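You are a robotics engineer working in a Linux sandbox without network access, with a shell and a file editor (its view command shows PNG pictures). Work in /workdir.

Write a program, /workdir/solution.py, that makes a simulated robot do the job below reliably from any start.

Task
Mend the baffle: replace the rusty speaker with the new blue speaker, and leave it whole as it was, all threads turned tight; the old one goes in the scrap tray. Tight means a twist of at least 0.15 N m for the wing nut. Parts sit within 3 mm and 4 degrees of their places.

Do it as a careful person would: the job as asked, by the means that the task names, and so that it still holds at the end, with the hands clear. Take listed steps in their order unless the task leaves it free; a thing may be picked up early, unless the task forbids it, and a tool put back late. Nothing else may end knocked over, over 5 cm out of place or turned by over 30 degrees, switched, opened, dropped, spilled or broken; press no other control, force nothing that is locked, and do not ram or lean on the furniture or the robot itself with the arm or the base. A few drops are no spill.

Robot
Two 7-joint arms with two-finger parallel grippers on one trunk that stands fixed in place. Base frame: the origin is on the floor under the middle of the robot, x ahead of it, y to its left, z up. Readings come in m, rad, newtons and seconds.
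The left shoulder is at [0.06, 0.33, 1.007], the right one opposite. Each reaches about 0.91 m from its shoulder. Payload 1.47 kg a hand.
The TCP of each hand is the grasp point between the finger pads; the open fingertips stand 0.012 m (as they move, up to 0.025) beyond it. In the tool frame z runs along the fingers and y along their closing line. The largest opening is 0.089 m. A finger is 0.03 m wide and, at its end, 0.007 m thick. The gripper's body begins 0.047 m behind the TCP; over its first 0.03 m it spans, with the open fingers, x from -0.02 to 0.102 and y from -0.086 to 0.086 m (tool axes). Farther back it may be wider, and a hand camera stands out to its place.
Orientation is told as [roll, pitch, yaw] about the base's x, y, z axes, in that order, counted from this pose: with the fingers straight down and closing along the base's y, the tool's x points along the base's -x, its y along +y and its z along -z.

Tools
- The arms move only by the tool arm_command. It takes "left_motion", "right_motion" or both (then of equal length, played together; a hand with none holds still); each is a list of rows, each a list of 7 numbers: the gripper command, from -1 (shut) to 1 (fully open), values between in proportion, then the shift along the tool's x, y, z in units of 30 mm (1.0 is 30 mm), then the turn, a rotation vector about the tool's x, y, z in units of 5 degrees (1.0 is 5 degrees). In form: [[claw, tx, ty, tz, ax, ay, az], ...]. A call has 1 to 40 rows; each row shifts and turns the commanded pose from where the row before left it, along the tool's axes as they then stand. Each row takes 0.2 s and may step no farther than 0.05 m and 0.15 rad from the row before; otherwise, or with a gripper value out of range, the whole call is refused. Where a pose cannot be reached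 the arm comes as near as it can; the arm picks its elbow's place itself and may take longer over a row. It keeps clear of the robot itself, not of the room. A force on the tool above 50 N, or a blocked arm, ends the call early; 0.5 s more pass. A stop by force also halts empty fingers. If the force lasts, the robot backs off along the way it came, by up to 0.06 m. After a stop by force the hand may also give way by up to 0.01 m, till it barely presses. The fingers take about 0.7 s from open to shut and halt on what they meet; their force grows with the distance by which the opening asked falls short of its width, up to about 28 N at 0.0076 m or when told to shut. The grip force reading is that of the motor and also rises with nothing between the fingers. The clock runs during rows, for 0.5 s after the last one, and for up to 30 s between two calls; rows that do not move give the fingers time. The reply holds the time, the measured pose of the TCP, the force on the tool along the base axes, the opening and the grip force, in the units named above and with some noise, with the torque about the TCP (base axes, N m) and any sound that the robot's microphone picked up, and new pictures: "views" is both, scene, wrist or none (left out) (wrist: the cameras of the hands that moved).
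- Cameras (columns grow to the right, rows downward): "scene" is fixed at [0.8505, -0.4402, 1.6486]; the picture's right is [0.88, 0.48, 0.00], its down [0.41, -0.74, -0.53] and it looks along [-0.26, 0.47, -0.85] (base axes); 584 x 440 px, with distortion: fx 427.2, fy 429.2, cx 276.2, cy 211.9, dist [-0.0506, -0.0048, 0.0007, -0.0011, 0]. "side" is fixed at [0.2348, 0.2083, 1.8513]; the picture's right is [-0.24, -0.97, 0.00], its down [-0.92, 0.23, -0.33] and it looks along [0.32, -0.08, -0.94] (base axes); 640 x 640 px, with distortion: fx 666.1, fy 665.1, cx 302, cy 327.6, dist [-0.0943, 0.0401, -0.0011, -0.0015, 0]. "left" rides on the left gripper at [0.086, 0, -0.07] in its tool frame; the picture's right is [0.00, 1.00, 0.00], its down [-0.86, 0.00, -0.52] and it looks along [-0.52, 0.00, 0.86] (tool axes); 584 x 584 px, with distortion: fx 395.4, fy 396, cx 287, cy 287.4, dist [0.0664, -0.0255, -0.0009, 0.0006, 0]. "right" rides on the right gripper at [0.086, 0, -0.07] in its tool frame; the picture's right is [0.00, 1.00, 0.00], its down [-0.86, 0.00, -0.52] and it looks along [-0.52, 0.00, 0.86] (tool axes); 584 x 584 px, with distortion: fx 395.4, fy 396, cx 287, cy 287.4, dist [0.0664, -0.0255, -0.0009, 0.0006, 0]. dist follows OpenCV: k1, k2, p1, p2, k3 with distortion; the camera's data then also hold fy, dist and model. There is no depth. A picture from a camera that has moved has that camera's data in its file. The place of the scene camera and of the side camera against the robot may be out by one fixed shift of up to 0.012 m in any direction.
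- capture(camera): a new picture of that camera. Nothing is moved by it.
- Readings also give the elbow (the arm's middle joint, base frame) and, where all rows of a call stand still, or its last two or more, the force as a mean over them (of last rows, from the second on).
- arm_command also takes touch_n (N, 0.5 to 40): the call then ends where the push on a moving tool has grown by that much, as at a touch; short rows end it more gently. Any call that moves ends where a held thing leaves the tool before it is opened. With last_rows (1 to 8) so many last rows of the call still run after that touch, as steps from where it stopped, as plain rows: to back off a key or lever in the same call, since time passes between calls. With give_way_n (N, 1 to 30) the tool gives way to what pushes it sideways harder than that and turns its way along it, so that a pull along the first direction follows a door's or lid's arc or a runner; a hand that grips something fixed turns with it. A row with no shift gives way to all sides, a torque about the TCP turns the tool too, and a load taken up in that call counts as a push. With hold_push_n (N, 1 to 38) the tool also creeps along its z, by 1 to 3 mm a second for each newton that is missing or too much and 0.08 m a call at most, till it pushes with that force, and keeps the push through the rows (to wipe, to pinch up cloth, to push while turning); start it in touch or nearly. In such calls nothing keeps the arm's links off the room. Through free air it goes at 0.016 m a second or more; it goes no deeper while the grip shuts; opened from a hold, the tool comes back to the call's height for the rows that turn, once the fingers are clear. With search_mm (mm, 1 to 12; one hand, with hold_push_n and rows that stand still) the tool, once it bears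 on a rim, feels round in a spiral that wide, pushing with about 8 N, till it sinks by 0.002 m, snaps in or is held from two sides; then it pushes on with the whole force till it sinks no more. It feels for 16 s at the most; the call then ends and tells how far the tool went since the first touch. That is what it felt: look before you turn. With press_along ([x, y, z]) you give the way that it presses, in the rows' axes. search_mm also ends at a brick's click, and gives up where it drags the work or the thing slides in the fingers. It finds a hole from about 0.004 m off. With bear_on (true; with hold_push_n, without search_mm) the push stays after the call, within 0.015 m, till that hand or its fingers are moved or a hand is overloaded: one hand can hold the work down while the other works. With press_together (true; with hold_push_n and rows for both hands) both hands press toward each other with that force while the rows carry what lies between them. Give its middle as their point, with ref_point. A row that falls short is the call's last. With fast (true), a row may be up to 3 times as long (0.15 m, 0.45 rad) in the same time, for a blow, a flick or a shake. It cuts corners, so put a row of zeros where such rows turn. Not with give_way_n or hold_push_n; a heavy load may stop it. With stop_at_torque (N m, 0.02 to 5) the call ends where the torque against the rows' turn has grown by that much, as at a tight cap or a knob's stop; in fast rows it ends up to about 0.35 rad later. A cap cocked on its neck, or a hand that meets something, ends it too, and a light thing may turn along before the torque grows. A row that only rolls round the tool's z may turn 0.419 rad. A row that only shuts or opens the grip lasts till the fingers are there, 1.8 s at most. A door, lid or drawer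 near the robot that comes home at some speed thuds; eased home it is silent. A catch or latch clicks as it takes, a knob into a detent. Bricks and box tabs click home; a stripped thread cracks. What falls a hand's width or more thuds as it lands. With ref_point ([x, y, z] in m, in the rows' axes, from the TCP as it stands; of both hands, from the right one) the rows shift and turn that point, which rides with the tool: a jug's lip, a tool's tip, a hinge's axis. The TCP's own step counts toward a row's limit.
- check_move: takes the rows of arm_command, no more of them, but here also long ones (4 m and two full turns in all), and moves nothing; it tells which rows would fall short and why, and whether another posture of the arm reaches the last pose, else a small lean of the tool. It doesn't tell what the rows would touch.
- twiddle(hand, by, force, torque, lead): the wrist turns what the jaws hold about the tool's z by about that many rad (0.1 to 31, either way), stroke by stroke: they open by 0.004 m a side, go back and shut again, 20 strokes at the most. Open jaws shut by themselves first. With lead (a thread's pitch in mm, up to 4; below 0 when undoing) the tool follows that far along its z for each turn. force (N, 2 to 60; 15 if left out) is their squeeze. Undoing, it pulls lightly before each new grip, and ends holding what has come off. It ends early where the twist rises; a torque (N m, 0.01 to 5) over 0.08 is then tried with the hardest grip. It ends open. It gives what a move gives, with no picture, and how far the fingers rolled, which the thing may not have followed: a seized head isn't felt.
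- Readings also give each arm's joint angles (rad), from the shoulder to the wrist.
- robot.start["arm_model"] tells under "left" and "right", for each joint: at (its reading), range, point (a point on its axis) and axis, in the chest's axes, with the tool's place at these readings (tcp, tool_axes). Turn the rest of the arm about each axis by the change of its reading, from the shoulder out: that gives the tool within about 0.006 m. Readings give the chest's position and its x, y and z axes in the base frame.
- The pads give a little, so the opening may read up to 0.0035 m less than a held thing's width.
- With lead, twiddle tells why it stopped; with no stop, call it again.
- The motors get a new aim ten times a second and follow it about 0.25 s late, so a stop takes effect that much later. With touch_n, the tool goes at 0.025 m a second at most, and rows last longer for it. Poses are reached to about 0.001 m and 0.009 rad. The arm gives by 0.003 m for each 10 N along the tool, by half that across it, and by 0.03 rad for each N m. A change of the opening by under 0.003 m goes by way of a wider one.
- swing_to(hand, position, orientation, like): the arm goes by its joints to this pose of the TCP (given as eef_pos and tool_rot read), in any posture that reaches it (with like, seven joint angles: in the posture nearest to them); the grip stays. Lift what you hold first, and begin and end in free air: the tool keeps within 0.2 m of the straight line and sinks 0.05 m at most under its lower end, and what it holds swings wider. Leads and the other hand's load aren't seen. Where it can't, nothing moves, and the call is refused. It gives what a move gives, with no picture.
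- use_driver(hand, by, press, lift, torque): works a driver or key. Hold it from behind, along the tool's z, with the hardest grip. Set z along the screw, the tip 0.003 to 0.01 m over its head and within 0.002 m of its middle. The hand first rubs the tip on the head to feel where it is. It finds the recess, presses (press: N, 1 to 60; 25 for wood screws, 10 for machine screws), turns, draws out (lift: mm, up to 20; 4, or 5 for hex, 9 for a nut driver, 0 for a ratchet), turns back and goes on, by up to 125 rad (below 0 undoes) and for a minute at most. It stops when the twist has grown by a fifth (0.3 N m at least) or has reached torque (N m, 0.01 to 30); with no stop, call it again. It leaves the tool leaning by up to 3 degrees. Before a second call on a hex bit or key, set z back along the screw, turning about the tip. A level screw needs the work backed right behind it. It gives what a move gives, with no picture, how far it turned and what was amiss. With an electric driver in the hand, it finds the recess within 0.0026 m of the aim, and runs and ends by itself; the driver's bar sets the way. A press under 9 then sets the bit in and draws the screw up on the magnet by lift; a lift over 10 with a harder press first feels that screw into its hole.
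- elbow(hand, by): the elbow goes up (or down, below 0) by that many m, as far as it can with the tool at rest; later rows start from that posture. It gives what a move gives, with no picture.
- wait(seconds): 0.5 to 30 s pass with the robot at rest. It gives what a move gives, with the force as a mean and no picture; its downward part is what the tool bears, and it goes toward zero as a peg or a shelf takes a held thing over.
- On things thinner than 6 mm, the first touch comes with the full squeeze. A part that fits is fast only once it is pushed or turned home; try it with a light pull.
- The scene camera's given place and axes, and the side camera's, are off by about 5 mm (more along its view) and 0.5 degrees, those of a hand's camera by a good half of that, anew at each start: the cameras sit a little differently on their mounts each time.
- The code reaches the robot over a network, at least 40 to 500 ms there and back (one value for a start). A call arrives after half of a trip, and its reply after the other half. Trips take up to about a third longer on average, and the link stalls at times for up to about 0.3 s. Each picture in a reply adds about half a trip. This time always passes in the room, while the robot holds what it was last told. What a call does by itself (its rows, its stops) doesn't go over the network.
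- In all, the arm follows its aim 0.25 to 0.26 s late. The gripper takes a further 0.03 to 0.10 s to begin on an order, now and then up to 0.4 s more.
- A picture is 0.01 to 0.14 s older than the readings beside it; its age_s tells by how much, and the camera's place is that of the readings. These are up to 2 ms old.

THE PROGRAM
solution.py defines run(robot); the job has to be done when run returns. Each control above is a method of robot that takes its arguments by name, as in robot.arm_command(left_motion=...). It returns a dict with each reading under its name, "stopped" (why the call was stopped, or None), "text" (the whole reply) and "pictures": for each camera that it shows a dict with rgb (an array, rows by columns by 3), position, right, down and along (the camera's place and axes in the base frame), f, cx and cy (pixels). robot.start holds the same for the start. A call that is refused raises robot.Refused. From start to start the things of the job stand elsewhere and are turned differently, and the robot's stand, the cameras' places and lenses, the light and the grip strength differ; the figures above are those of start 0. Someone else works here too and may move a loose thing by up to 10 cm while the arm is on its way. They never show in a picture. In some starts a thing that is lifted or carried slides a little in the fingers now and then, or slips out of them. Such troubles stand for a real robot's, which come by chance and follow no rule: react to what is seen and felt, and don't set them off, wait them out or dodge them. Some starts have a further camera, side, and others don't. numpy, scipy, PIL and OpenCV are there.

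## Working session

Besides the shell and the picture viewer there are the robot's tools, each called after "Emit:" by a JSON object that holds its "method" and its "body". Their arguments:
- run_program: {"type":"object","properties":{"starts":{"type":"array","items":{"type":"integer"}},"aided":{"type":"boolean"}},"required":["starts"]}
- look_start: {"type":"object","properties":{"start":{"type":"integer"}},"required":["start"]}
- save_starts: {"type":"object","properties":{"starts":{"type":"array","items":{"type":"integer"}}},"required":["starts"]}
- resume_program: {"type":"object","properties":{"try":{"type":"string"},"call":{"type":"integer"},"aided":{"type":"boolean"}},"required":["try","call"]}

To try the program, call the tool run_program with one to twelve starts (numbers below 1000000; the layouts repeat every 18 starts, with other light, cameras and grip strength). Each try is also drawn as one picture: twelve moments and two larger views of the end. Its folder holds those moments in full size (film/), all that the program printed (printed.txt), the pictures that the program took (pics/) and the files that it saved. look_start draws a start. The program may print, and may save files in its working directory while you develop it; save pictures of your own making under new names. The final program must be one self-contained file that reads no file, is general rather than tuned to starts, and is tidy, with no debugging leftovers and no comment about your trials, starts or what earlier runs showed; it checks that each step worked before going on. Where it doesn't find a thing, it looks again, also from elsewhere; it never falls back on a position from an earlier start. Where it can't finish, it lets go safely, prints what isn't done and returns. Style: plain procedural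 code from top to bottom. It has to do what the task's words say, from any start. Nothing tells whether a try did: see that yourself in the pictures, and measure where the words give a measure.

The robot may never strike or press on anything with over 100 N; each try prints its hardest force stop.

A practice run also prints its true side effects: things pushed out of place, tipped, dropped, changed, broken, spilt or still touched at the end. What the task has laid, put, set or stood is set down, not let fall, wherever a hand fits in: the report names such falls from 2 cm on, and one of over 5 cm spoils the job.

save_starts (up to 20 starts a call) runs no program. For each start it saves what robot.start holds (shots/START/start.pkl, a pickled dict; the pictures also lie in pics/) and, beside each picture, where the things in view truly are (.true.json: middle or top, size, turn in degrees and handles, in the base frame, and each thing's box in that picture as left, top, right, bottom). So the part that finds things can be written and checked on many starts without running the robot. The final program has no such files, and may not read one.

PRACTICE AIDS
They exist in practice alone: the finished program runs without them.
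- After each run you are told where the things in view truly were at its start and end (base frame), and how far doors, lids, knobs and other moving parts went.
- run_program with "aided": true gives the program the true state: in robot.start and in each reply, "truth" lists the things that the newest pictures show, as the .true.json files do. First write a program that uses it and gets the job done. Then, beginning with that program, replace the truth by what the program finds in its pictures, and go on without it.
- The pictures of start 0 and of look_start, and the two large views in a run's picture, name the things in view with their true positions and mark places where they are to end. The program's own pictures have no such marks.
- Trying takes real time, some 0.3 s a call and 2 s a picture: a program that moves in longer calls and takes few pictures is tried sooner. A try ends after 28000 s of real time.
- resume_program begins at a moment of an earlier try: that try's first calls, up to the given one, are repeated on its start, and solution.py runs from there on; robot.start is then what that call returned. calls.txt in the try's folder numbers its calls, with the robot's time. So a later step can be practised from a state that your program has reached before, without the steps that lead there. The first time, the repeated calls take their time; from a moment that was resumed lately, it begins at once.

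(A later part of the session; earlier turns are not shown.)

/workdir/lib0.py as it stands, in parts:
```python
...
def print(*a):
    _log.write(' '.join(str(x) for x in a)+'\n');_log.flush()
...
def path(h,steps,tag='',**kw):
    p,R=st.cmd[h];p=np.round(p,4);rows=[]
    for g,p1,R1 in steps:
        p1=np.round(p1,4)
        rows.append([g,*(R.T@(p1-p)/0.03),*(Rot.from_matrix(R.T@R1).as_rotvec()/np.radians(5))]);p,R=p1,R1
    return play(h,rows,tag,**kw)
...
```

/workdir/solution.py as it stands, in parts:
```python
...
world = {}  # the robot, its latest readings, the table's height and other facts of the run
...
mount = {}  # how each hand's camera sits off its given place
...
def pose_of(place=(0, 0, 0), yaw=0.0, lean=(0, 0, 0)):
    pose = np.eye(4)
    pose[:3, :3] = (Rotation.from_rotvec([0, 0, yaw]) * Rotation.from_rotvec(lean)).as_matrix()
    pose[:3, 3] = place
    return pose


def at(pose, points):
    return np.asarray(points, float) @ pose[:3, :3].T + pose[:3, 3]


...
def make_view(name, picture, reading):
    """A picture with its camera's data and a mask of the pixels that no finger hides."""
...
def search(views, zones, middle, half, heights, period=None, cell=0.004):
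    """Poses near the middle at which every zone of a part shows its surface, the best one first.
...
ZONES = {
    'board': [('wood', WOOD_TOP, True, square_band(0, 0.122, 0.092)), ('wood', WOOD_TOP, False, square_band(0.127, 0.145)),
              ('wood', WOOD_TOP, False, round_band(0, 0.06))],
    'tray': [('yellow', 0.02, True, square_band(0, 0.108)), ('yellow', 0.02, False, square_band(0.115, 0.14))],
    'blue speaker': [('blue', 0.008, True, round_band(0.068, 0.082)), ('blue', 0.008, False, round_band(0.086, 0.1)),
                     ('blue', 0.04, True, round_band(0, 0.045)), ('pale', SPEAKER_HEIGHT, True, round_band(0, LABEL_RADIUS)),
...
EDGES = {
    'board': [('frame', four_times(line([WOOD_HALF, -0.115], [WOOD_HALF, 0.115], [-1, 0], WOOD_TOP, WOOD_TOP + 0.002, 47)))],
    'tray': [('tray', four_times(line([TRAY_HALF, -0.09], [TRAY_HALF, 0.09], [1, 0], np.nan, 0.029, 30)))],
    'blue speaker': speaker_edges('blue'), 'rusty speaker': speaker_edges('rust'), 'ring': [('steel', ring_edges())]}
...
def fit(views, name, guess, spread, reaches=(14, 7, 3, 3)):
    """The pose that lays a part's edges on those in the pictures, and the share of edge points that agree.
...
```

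```bash
cd /workdir; cat > /tmp/meas.py <<'EOF'
import sys,json,glob,re,os
sys.path.insert(0,'/workdir')
import numpy as np, cv2
import solution as S
S.world['table']=0.74
def load(f):
    d=json.load(open(f)); d={k:(np.array(v) if isinstance(v,list) else v) for k,v in d.items()}
    d['rgb']=cv2.imread(f[:-5]+'.png')[...,::-1].copy()
    # tool pose from the camera's
    y=d['right']; z=-0.52*d['down']+0.857*d['along']; z/=np.linalg.norm(z); x=np.cross(y,z)
    T=np.eye(4); T[:3,:3]=np.c_[x,y,z]; T[:3,3]=d['position']-0.086*x+0.07*z
    rd={'left_opening':0.089,'left_eef_pos':T[:3,3],'left_tool_rot':S.Rotation.from_matrix(T[:3,:3]@np.diag([-1.,1,-1])).as_euler('xyz')}
    return S.make_view('left',d,rd),T
for run in sys.argv[1:]:
    fs=sorted(glob.glob(run+'/pics/*_left.json'),key=lambda f:int(os.path.basename(f).split('_')[0]))
    S.mount.clear()
    res=[]
    for name,sel in (('rusty speaker',fs[1:6]),('blue speaker',fs[::-1][:6])):
        for f in sel:
            v,T=load(f)
            mid=S.at(T,[0,0,0.2])
            g=S.search([v],S.ZONES['board'],mid,0.1,[0.74],np.pi/2)[0]
            if g[0]<0.3: continue
            b,a=S.fit([v],'board',g[1],S.FLAT,(25,14,7,3,3))
            if a<0.85: continue
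            S.mount['left']=v['error'].copy()
            S.EDGES['x']=S.EDGES[name][1:]
            p,a2=S.fit([v],'x',b@S.pose_of([0,0,S.RECESS_FLOOR]),[0.005,0.005,0,0,0,0],(14,7,3,3))
            S.mount.clear()
            if a2>0.8:
                res.append((p[:2,3]-b[:2,3])*1000); break
    if len(res)==2: print(run,'old',res[0].round(1),'new',res[1].round(1),'new-old',(res[1]-res[0]).round(1),'%.1f mm'%np.linalg.norm(res[1]-res[0]))
    else: print(run,res)
EOF
python /tmp/meas.py runs/015_start*
```

```text
runs/015_start120 old [-0.1  0. ] new [ 0.2 -0.2] new-old [ 0.2 -0.2] 0.3 mm
runs/015_start121 old [-0.3  0. ] new [ 0.9 -0.3] new-old [ 1.1 -0.3] 1.2 mm
runs/015_start122 old [-0.1  0.1] new [ 1. -1.] new-old [ 1.1 -1.1] 1.6 mm
runs/015_start123 old [-0.2  0. ] new [ 0.7 -1.2] new-old [ 0.9 -1.2] 1.5 mm
runs/015_start124 old [-0.2 -0. ] new [0.8 0. ] new-old [1. 0.] 1.0 mm
runs/015_start125 old [-0.1 -0.1] new [-1.  -0.1] new-old [-0.9 -0.1] 0.9 mm
runs/015_start126 old [-0.1 -0.3] new [ 0.6 -0.8] new-old [ 0.6 -0.5] 0.8 mm
runs/015_start127 old [-0.2  0.1] new [1.  0.7] new-old [1.1 0.6] 1.3 mm
runs/015_start128 old [-0.1  0.1] new [1.1 0.7] new-old [1.2 0.6] 1.3 mm
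runs/015_start129 old [-0.1 -0. ] new [0.  0.1] new-old [0.2 0.2] 0.2 mm
runs/015_start130 old [ 0.  -0.2] new [ 0.7 -0.2] new-old [ 0.7 -0.1] 0.7 mm
runs/015_start131 old [-0.1 -0. ] new [-0.7 -0.5] new-old [-0.7 -0.5] 0.8 mm
```

```bash
cd /workdir/runs; for b in 006 007 008 009 010 011 012 014 015; do n=$(ls -d ${b}_* 2>/dev/null | wc -l); echo "batch $b: $n runs"; grep -H "Setback\|Not done" ${b}_*/printed.txt 2>/dev/null | sed 's/\/printed.txt//' | cut -c1-120; done; cat ../dev/x_stress.py
```

```text
batch 006: 4 runs
batch 007: 4 runs
batch 008: 0 runs
batch 009: 4 runs
009_start0:Setback: the wing nut is stuck
009_start0:Setback: something is in the way of the left hand
009_start0:Setback: a wing nut does not go on its stud
009_start0:Setback: a wing nut does not go on its stud
009_start0:Setback: a wing nut does not go on its stud
009_start0:Setback: a wing nut does not go on its stud
009_start0:Setback: a wing nut does not go on its stud
009_start0:Setback: a wing nut does not go on its stud
009_start0:Setback: a wing nut does not go on its stud
009_start0:Not done: put the wing nuts on; tighten the wing nuts; put the board back
009_start1:Setback: the wing nut is stuck
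009_start1:Setback: something is in the way of the left hand
009_start1:Setback: a wing nut does not go on its stud
009_start1:Setback: a wing nut does not go on its stud
009_start1:Setback: a wing nut does not go on its stud
009_start1:Setback: a wing nut does not go on its stud
009_start1:Setback: a wing nut does not go on its stud
009_start1:Setback: a wing nut does not go on its stud
009_start1:Setback: a wing nut does not go on its stud
009_start1:Not done: put the wing nuts on; tighten the wing nuts; put the board back
009_start10:Setback: the blue speaker is no longer where it was
009_start10:Setback: a wing nut does not go on its stud
009_start10:Setback: a wing nut does not go on its stud
009_start10:Setback: a wing nut does not go on its stud
009_start10:Setback: a wing nut does not go on its stud
009_start10:Setback: a wing nut does not go on its stud
009_start10:Setback: a wing nut does not go on its stud
009_start10:Setback: a wing nut does not go on its stud
009_start10:Not done: put the wing nuts on; tighten the wing nuts; put the board back
009_start3:Setback: the wing nut is stuck
009_start3:Setback: a wing nut does not go on its stud
009_start3:Setback: a wing nut does not go on its stud
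009_start3:Setback: a wing nut does not go on its stud
009_start3:Setback: a wing nut does not go on its stud
009_start3:Setback: a wing nut does not go on its stud
009_start3:Setback: a wing nut does not go on its stud
009_start3:Setback: a wing nut does not go on its stud
009_start3:Not done: put the wing nuts on; tighten the wing nuts; put the board back
batch 010: 12 runs
010_start11:Not done: put the board back; see that all parts sit right
010_start12:Setback: the blue speaker is no longer where it was
010_start12:Not done: put the board back; see that all parts sit right
010_start13:Not done: see that all parts sit right
010_start14:Not done: put the board back; see that all parts sit right
010_start15:Not done: put the board back; see that all parts sit right
010_start2:Setback: the blue speaker is nowhere to be seen
010_start2:Setback: the blue speaker is nowhere to be seen
010_start2:Setback: the blue speaker is nowhere to be seen
010_start2:Setback: the blue speaker is nowhere to be seen
010_start2:Setback: the blue speaker is nowhere to be seen
010_start2:Setback: the blue speaker is nowhere to be seen
010_start2:Setback: the blue speaker is nowhere to be seen
010_start2:Not done: see that all parts sit right
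010_start4:Not done: put the board back; see that all parts sit right
010_start5:Setback: the ring is not in the fingers
010_start5:Setback: the blue speaker is nowhere to be seen
010_start5:Setback: the blue speaker is nowhere to be seen
010_start5:Setback: the blue speaker is nowhere to be seen
010_start5:Setback: the blue speaker is nowhere to be seen
010_start5:Setback: the blue speaker is nowhere to be seen
010_start5:Setback: the blue speaker is nowhere to be seen
010_start5:Setback: the blue speaker is nowhere to be seen
010_start5:Not done: see that all parts sit right
010_start6:Not done: put the board back; see that all parts sit right
010_start7:Setback: the blue speaker is nowhere to be seen
010_start7:Setback: the blue speaker is nowhere to be seen
010_start7:Setback: the blue speaker is nowhere to be seen
010_start7:Setback: the blue speaker is nowhere to be seen
010_start7:Setback: the blue speaker is nowhere to be seen
010_start7:Setback: the blue speaker is nowhere to be seen
010_start7:Not done: see that all parts sit right
010_start8:Setback: the ring does not reach the table
010_start8:Setback: the ring does not reach the table
010_start8:Setback: the ring does not reach the table
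010_start8:Setback: the ring does not reach the table
010_start8:Setback: the ring does not reach the table
010_start8:Setback: the ring does not reach the table
010_start8:Setback: the ring does not reach the table
010_start8:Not done: take the ring off; scrap the rusty speaker; fit the blue speaker; put the ring on; put the wing nut
010_start9:Setback: the ring is not in the fingers
010_start9:Not done: put the board back; see that all parts sit right
batch 011: 3 runs
batch 012: 12 runs
012_start37:Setback: the blue speaker is no longer where it was
012_start37:Not done: put the board back; see that all parts sit right
012_start50:Setback: the blue speaker is no longer where it was
012_start53:Setback: the wing nut is stuck
batch 014: 12 runs
014_start108:Setback: the blue speaker is no longer where it was
014_start109:Setback: row 1 steps farther than a row can; nothing moved
014_start111:Setback: the ring is not in the fingers
014_start114:Setback: the blue speaker is no longer where it was
014_start116:Setback: something is in the way of the left hand
014_start117:Setback: the rusty speaker is not in the fingers
batch 015: 12 runs
015_start120:Setback: the blue speaker is no longer where it was
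015_start125:Setback: the blue speaker is no longer where it was
015_start128:Setback: a wing nut does not go on its stud
015_start130:Setback: the ring has shifted in the fingers
015_start131:Setback: the blue speaker is no longer where it was
plain_play, plain_park = play, park_nut

def play(hand, waypoints, **options):
    drop = world.get('drop')
    if drop and hand in load and load[hand]['name'] == drop['name'] and waypoints[0][0] == 0:
        last = aim[hand]
        for k, (o, p) in enumerate(waypoints):
            drop['left'] -= np.linalg.norm(p[:3, 3] - last[:3, 3]); last = p
            if drop['left'] < 0:
                wide = world['reading'][hand + '_opening'] + 0.012
                world['drop'] = None
                rows = waypoints[:k] + [(wide, p) for _, p in waypoints[k:k + 3]]
                plain_play(hand, rows + rows[-1:], **options)
                log('DROPPED', drop['name'], desc(p @ load[hand]['hold']))
                plain_play(hand, [(0, aim[hand])])
                return 'dropped'
    return plain_play(hand, waypoints, **options)

def park_nut(nut, corner):
    if world.get('stray') == corner:
        world['stray'] = None
        rng = world['rng']
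        while True:
            o = PARKING * corner + rng.uniform(-0.1, 0.1, 2)
            m = max(abs(o)); d = np.linalg.norm(o - PARKING * corner)
            others = min(np.linalg.norm(o - np.multiply(c, k)) for c in CORNERS for k in (PARKING, STUD_SPACING))
            if 0.03 < d < 0.1 and others > 0.025 and (m < 0.115 and np.linalg.norm(o) > 0.103 or m > 0.16):
                goal = on_board(WOOD_TOP if m < 0.13 else 0, o, corner[1] * np.pi / 2 + rng.uniform(-0.7, 0.7))
                if abs(goal[0, 3] - seen['board'][0, 3]) < 0.11 and min(apart(goal[:3, 3], seen[n][:3, 3]) - r for n, r in (('tray', 0.17), ('blue speaker', 0.11))) > 0:
                    break
        log('STRAY', desc(goal))
        bring_nut(nut, goal); lower('left', goal, 2); release('left', NARROW)
        return
    plain_park(nut, corner)

def run(robot):
    world.update(robot=robot, reading=robot.start, table=0.74)
    world['fixed cameras'] = [name for name in robot.start['pictures'] if name not in SIDES]
    world['bad places'] = []
    rng = world['rng'] = np.random.default_rng(int(robot.start['pictures']['scene']['rgb'].sum()))
    for hand in SIDES:
        aim[hand], jaws[hand] = tool(hand), WIDEST
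    for step in (survey, board_in_reach, calibrate):
        finish(step, ())
    a, b = rng.permutation(4)[:2]
    world['stray'] = CORNERS[a]
    for k, corner in enumerate(CORNERS):
        if k == b:
            world['drop'] = {'name': 'wing nut', 'left': rng.uniform(0.016, 0.075)}
        print('RESULT nut', corner, 'stray' if k == a else 'drop' if k == b else '', finish(remove_nut, (corner,)))
        world['drop'] = None
    for step, name, far in ((remove_ring, 'ring', 0.62), (scrap_old_speaker, 'rusty speaker', 0.4), (fit_new_speaker, 'blue speaker', 0.38), (fit_ring, 'ring', 0.66)):
        world['drop'] = {'name': name, 'left': rng.uniform(0.02, far)}
        ok = finish(step, ())
        print('RESULT', step.__name__, 'dropped' if world['drop'] is None else 'no drop', ok)
        if not ok:
            break
    for hand in SIDES:
        back_off(hand)
        move(hand, rest_pose(hand), 0.04, WIDEST)
```

```bash
cd /workdir/runs; python - <<'EOF'
import glob,pickle,re,numpy as np
tot=0;hit=0
for d in sorted(glob.glob('013_start*')):
    log=open(d+'/log.txt').read().splitlines()
    calls=0; drops=[]
    for l in log:
        m=re.match(r'\s*\d+\s+\. (\d+) ',l)
        if m: calls=int(m.group(1))
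        if 'DROPPED' in l and 'wing' not in l: drops.append((calls,l.split('DROPPED')[1].strip()))
    views=[]
    for f in sorted(glob.glob(d+'/v*.pkl')):
        v=pickle.load(open(f,'rb'))
        views.append((int(f[-8:-4]),[(np.array(t['centre']),t['tilt']) for t in v[3] if t['name']=='wing nut']))
    def state(lo,hi,rev):
        out=[]
        vs=[v for v in views if lo<v[0]<=hi]
        for n,nuts in (vs[::-1] if rev else vs):
            for c,t in nuts:
                if all(np.linalg.norm(c-o[0])>0.02 for o in out) and len(out)<4: out.append((c,t))
        return out
    for k,(c,txt) in enumerate(drops):
        lo=drops[k-1][0] if k else c-40; hi=drops[k+1][0] if k+1<len(drops) else 99999
        a,b=state(lo,c,True),state(c,hi,True)
        ch=[(o[0].round(3).tolist(),o[1]) for o in b if all(np.linalg.norm(o[0]-p[0])>0.004 or abs(o[1]-p[1])>15 for p in a)]
        tot+=1; hit+=bool(ch)
        print(d,txt[:60],len(a),len(b),'lying before',sum(t>30 for _,t in a),'after',sum(t>30 for _,t in b),ch)
print(tot,hit)
EOF
```

```text
013_start18 ring (600.8 362.2 873.6 y3.5 t0.7) 4 4 lying before 0 after 0 []
013_start18 rusty speaker (621.4 162.1 799.9 y-15.6 t0.2) 4 4 lying before 0 after 0 []
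013_start18 blue speaker (625.2 248.2 799.9 y-1.3 t0.0) 4 4 lying before 0 after 0 []
013_start18 ring (545.1 669.5 874.0 y34.0 t0.1) 4 4 lying before 0 after 0 []
013_start20 ring (601.2 471.6 873.7 y23.8 t0.7) 4 4 lying before 0 after 0 []
013_start20 rusty speaker (623.4 -29.6 799.7 y-15.7 t0.3) 4 4 lying before 0 after 0 []
013_start20 blue speaker (659.9 491.1 799.9 y58.3 t0.1) 4 4 lying before 0 after 0 []
013_start20 ring (630.3 720.2 873.2 y34.4 t1.0) 4 4 lying before 0 after 0 []
013_start22 ring (560.8 460.3 874.3 y19.9 t0.3) 4 4 lying before 1 after 1 []
013_start22 rusty speaker (616.1 -33.7 799.5 y-6.0 t0.2) 4 4 lying before 1 after 2 [([0.65, 0.072, 0.758], 90), ([0.571, 0.04, 0.773], 27)]
013_start22 blue speaker (613.3 123.8 799.8 y5.9 t0.0) 4 4 lying before 2 after 2 [([0.656, 0.055, 0.758], 90), ([0.654, 0.181, 0.776], 90), ([0.514, 0.283, 0.747], 0), ([0.576, 0.028, 0.771], 1)]
013_start23 ring (558.2 92.9 873.0 y6.3 t1.1) 4 4 lying before 1 after 1 [([0.602, 0.128, 0.777], 0), ([0.493, 0.09, 0.777], 0)]
013_start23 rusty speaker (529.6 -272.2 799.9 y-27.2 t0.0) 4 4 lying before 1 after 1 []
013_start23 blue speaker (562.6 313.5 800.2 y98.2 t0.2) 4 4 lying before 1 after 1 [([0.492, 0.096, 0.777], 0), ([0.467, -0.033, 0.777], 0)]
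013_start23 ring (551.7 174.4 874.5 y10.1 t0.3) 4 4 lying before 1 after 1 [([0.626, -0.041, 0.776], 90), ([0.479, 0.1, 0.777], 1), ([0.45, -0.029, 0.777], 0), ([0.59, 0.133, 0.777], 0)]
013_start25 ring (454.6 397.5 874.7 y7.6 t0.2) 4 4 lying before 1 after 1 []
013_start25 rusty speaker (527.3 67.2 799.9 y-24.5 t0.2) 4 4 lying before 1 after 1 []
013_start25 blue speaker (580.5 339.9 799.7 y-72.1 t0.0) 4 4 lying before 1 after 1 []
013_start25 ring (470.3 554.3 873.1 y32.5 t1.4) 4 4 lying before 1 after 1 []
013_start27 ring (608.6 249.5 872.8 y4.2 t0.7) 4 4 lying before 1 after 1 []
013_start27 rusty speaker (659.5 -75.3 800.0 y-20.0 t0.0) 4 4 lying before 1 after 1 []
013_start27 blue speaker (696.4 403.2 800.2 y-95.7 t0.1) 4 4 lying before 1 after 1 []
013_start27 ring (572.3 440.1 873.1 y16.1 t1.1) 4 4 lying before 1 after 1 []
013_start28 ring (509.2 184.5 873.2 y-2.1 t1.2) 4 4 lying before 0 after 0 []
013_start28 rusty speaker (524.1 0.8 799.6 y-16.6 t0.2) 4 4 lying before 0 after 0 []
013_start28 blue speaker (512.1 142.9 799.9 y-5.9 t0.0) 4 4 lying before 0 after 0 []
013_start28 ring (487.0 388.3 873.8 y17.2 t0.6) 4 4 lying before 0 after 0 []
013_start29 ring (499.9 499.9 783.2 y22.9 t0.1) 4 4 lying before 1 after 1 []
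013_start29 rusty speaker (605.3 -255.1 799.7 y-24.3 t0.0) 4 4 lying before 1 after 1 []
013_start29 blue speaker (595.1 164.1 799.7 y70.7 t0.0) 4 4 lying before 1 after 3 [([0.634, 0.182, 0.776], 90), ([0.549, 0.146, 0.772], 176)]
013_start29 ring (584.7 71.6 821.1 y5.3 t0.1) 4 4 lying before 3 after 3 [([0.624, 0.183, 0.776], 90), ([0.54, 0.149, 0.772], 178), ([0.536, -0.034, 0.777], 0)]
013_start30 ring (584.5 96.6 872.7 y17.5 t0.8) 4 4 lying before 0 after 0 []
013_start30 rusty speaker (588.0 60.8 799.5 y15.6 t0.2) 4 4 lying before 0 after 0 []
013_start30 blue speaker (689.4 358.2 776.5 y-79.0 t0.0) 4 4 lying before 0 after 0 []
013_start30 ring (549.9 507.3 851.8 y17.4 t0.1) 4 4 lying before 0 after 0 []
013_start31 ring (532.3 232.7 872.5 y8.2 t1.2) 4 4 lying before 0 after 0 []
013_start31 rusty speaker (544.1 49.4 799.8 y-2.5 t0.0) 4 4 lying before 0 after 1 [([0.597, 0.023, 0.776], 90)]
013_start31 blue speaker (500.5 371.2 800.2 y62.1 t0.1) 4 4 lying before 1 after 1 []
013_start31 ring (531.7 214.0 874.2 y7.0 t0.2) 4 4 lying before 1 after 1 []
013_start32 ring (568.1 228.7 841.7 y-5.9 t0.1) 4 4 lying before 0 after 0 []
013_start32 rusty speaker (569.1 160.6 799.3 y-12.2 t0.3) 4 4 lying before 0 after 0 []
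013_start32 blue speaker (564.1 444.1 799.3 y-18.8 t0.2) 4 4 lying before 0 after 0 []
013_start32 ring (495.2 701.2 874.8 y40.2 t0.2) 4 4 lying before 0 after 0 []
013_start33 ring (648.6 386.2 873.5 y2.2 t0.5) 4 4 lying before 0 after 0 []
013_start33 rusty speaker (729.7 -122.3 799.9 y-39.4 t0.1) 4 4 lying before 0 after 0 []
013_start33 blue speaker (678.8 222.5 799.7 y-36.9 t0.1) 4 4 lying before 0 after 1 [([0.619, 0.267, 0.776], 90)]
013_start33 ring (644.1 142.3 840.9 y-17.8 t0.2) 4 4 lying before 1 after 1 []
47 9
```

```bash
cd /workdir/runs; python - <<'EOF'
import json,glob,os
for run,lo,hi in (('015_start128',680,1300),('015_start130',560,960)):
    calls=[l.split() for l in open(run+'/calls.txt')]
    print(run)
    caps=[(int(c[0]),float(c[1])) for c in calls if c[3]=='capture']
    fs=sorted(glob.glob(run+'/pics/*.json'),key=lambda f:int(os.path.basename(f).split('_')[0]))
    fs=[f for f in fs if int(os.path.basename(f).split('_')[0])>0]
    print(len(caps),len(fs))
    last=0
    for (n,t),f in zip(caps,fs):
        if lo<t<hi:
            d=json.load(open(f)); print(n,t,'+%d'%(n-last),os.path.basename(f),[round(v,3) for v in d['position']])
        last=n
EOF
```

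```text
015_start128
123 123
338 683.9 +4 389_left.json [0.746, 0.551, 0.94]
344 694.5 +6 395_left.json [0.744, 0.551, 0.944]
347 700.2 +3 398_left.json [0.714, 0.157, 0.946]
354 710.2 +7 405_left.json [0.764, 0.195, 1.01]
357 712.8 +3 408_left.json [0.765, 0.195, 1.033]
360 715.4 +3 411_left.json [0.764, 0.195, 1.01]
363 720.5 +3 415_left.json [0.655, 0.752, 1.009]
367 728.4 +4 419_left.json [0.44, 0.695, 0.896]
373 740.0 +6 425_left.json [0.441, 0.695, 0.976]
376 746.9 +3 428_left.json [0.553, 0.294, 0.978]
379 752.1 +3 431_left.json [0.554, 0.296, 0.9]
383 759.3 +4 436_left.json [0.554, 0.294, 0.875]
388 765.5 +5 441_left.json [0.766, 0.194, 1.01]
391 768.2 +3 444_left.json [0.765, 0.195, 1.045]
394 772.0 +3 447_left.json [0.765, 0.194, 1.01]
398 778.4 +4 451_left.json [0.669, 0.112, 0.9]
403 786.0 +5 456_left.json [0.62, 0.023, 0.899]
420 815.2 +17 474_left.json [0.765, 0.194, 1.01]
424 821.6 +4 478_left.json [0.666, 0.114, 0.899]
429 829.1 +5 483_left.json [0.619, 0.025, 0.9]
442 850.0 +13 497_left.json [0.667, 0.115, 0.9]
470 923.4 +28 526_left.json [0.667, 0.115, 0.899]
474 928.2 +4 530_left.json [0.763, 0.194, 1.01]
478 934.3 +4 534_left.json [0.799, 0.287, 0.9]
483 942.2 +5 540_left.json [0.68, 0.411, 0.9]
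496 963.5 +13 553_left.json [0.799, 0.287, 0.899]
524 1037.5 +28 582_left.json [0.798, 0.288, 0.9]
528 1042.2 +4 587_left.json [0.763, 0.195, 1.011]
532 1048.3 +4 591_left.json [0.661, 0.273, 0.9]
537 1056.2 +5 596_left.json [0.587, 0.404, 0.899]
549 1076.8 +12 608_left.json [0.66, 0.273, 0.9]
577 1147.7 +28 637_left.json [0.66, 0.273, 0.9]
581 1152.3 +4 641_left.json [0.763, 0.196, 1.009]
585 1158.5 +4 646_left.json [0.808, 0.132, 0.9]
590 1166.1 +5 651_left.json [0.711, 0.032, 0.899]
603 1186.8 +13 664_left.json [0.807, 0.132, 0.9]
631 1259.5 +28 693_left.json [0.807, 0.133, 0.9]
635 1264.2 +4 697_left.json [0.763, 0.195, 1.01]
639 1270.5 +4 701_left.json [0.667, 0.115, 0.899]
652 1295.4 +13 715_left.json [0.762, 0.197, 1.01]
015_start130
128 128
268 593.6 +45 314_left.json [0.677, -0.079, 0.899]
272 598.8 +4 318_left.json [0.719, 0.064, 1.042]
275 604.4 +3 321_left.json [0.792, 0.402, 1.012]
278 608.1 +3 325_left.json [0.735, 0.627, 1.114]
279 608.4 +1 326_scene.json [0.358, 0.556, 1.675]
280 608.6 +1 327_side.json [0.748, 0.0, 1.834]
284 616.1 +4 331_left.json [0.514, 0.182, 0.93]
290 627.9 +6 337_left.json [0.514, 0.183, 0.976]
293 634.9 +3 340_left.json [0.429, 0.579, 0.978]
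300 651.4 +7 348_left.json [0.654, 0.579, 1.008]
303 657.7 +3 351_left.json [0.72, 0.062, 1.012]
307 667.0 +4 355_right.json [0.674, 0.16, 1.02]
310 671.4 +3 358_right.json [0.74, -0.234, 1.009]
313 675.8 +3 361_right.json [0.67, 0.153, 1.044]
316 678.9 +3 365_right.json [0.67, 0.156, 0.968]
322 689.9 +6 371_right.json [0.675, 0.159, 0.947]
325 696.3 +3 374_right.json [0.71, -0.233, 0.946]
332 707.8 +7 381_right.json [0.74, -0.231, 1.009]
335 710.6 +3 384_right.json [0.74, -0.232, 1.013]
339 719.1 +4 389_left.json [0.716, 0.059, 1.01]
342 724.1 +3 392_left.json [0.796, 0.399, 1.011]
346 728.8 +4 396_left.json [0.765, 0.401, 0.939]
352 740.0 +6 402_left.json [0.765, 0.4, 0.943]
355 745.8 +3 405_left.json [0.696, 0.117, 0.945]
362 756.9 +7 413_left.json [0.717, 0.063, 1.011]
365 759.7 +3 416_left.json [0.716, 0.063, 1.034]
368 762.5 +3 419_left.json [0.717, 0.064, 1.01]
371 767.6 +3 422_left.json [0.653, 0.58, 1.008]
375 775.7 +4 426_left.json [0.433, 0.58, 0.897]
381 788.1 +6 432_left.json [0.433, 0.579, 0.977]
384 795.1 +3 436_left.json [0.515, 0.182, 0.981]
393 821.2 +9 445_left.json [0.718, 0.065, 1.009]
396 827.1 +3 448_left.json [0.654, 0.579, 1.014]
400 835.1 +4 452_left.json [0.434, 0.581, 0.897]
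406 847.1 +6 459_left.json [0.434, 0.58, 0.976]
409 854.2 +3 462_left.json [0.512, 0.181, 0.981]
412 859.8 +3 465_left.json [0.512, 0.183, 0.902]
416 867.1 +4 469_left.json [0.512, 0.182, 0.878]
421 874.1 +5 474_left.json [0.718, 0.062, 1.008]
424 877.1 +3 477_left.json [0.716, 0.062, 1.041]
427 881.4 +3 480_left.json [0.718, 0.062, 1.01]
431 888.0 +4 485_left.json [0.621, -0.016, 0.9]
436 896.1 +5 490_left.json [0.584, -0.089, 0.901]
448 916.0 +12 502_left.json [0.621, -0.016, 0.901]
```

```bash
cd /workdir/runs; python - <<'EOF'
import cv2,numpy as np
a=[cv2.imread('015_start128/pics/%d_left.png'%n) for n in (451,456,483,497)]
b=[cv2.imread('015_start130/pics/%d_left.png'%n) for n in (432,436,448,462)]
m=np.vstack([np.hstack([cv2.resize(i,(450,450),interpolation=cv2.INTER_AREA) for i in r]) for r in (a,b)])
cv2.imwrite('/tmp/m.png',m)
EOF
```

```text
(no output)
```

View /tmp/m.png

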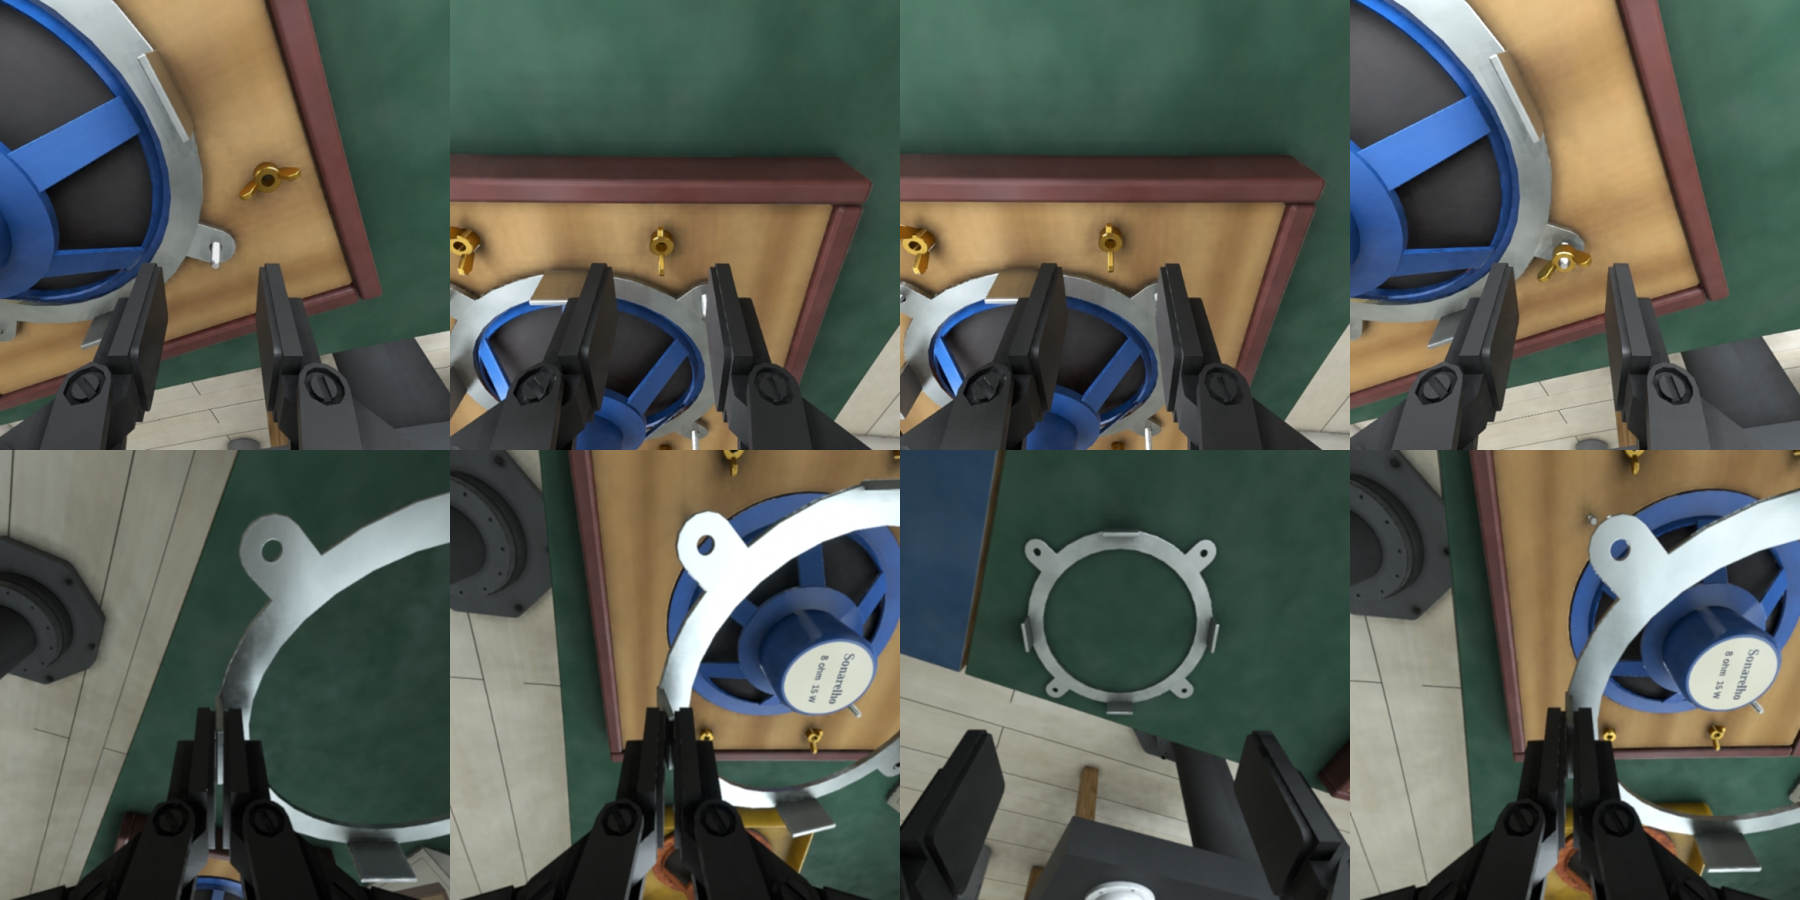

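```bash
cd /workdir; md5sum solution.py final/solution_v1.py runs/015_start120/solution.py
```

```text
adcd5d3d10e9801b852754e38d00b2a3  solution.py
adcd5d3d10e9801b852754e38d00b2a3  final/solution_v1.py
adcd5d3d10e9801b852754e38d00b2a3  runs/015_start120/solution.py
```

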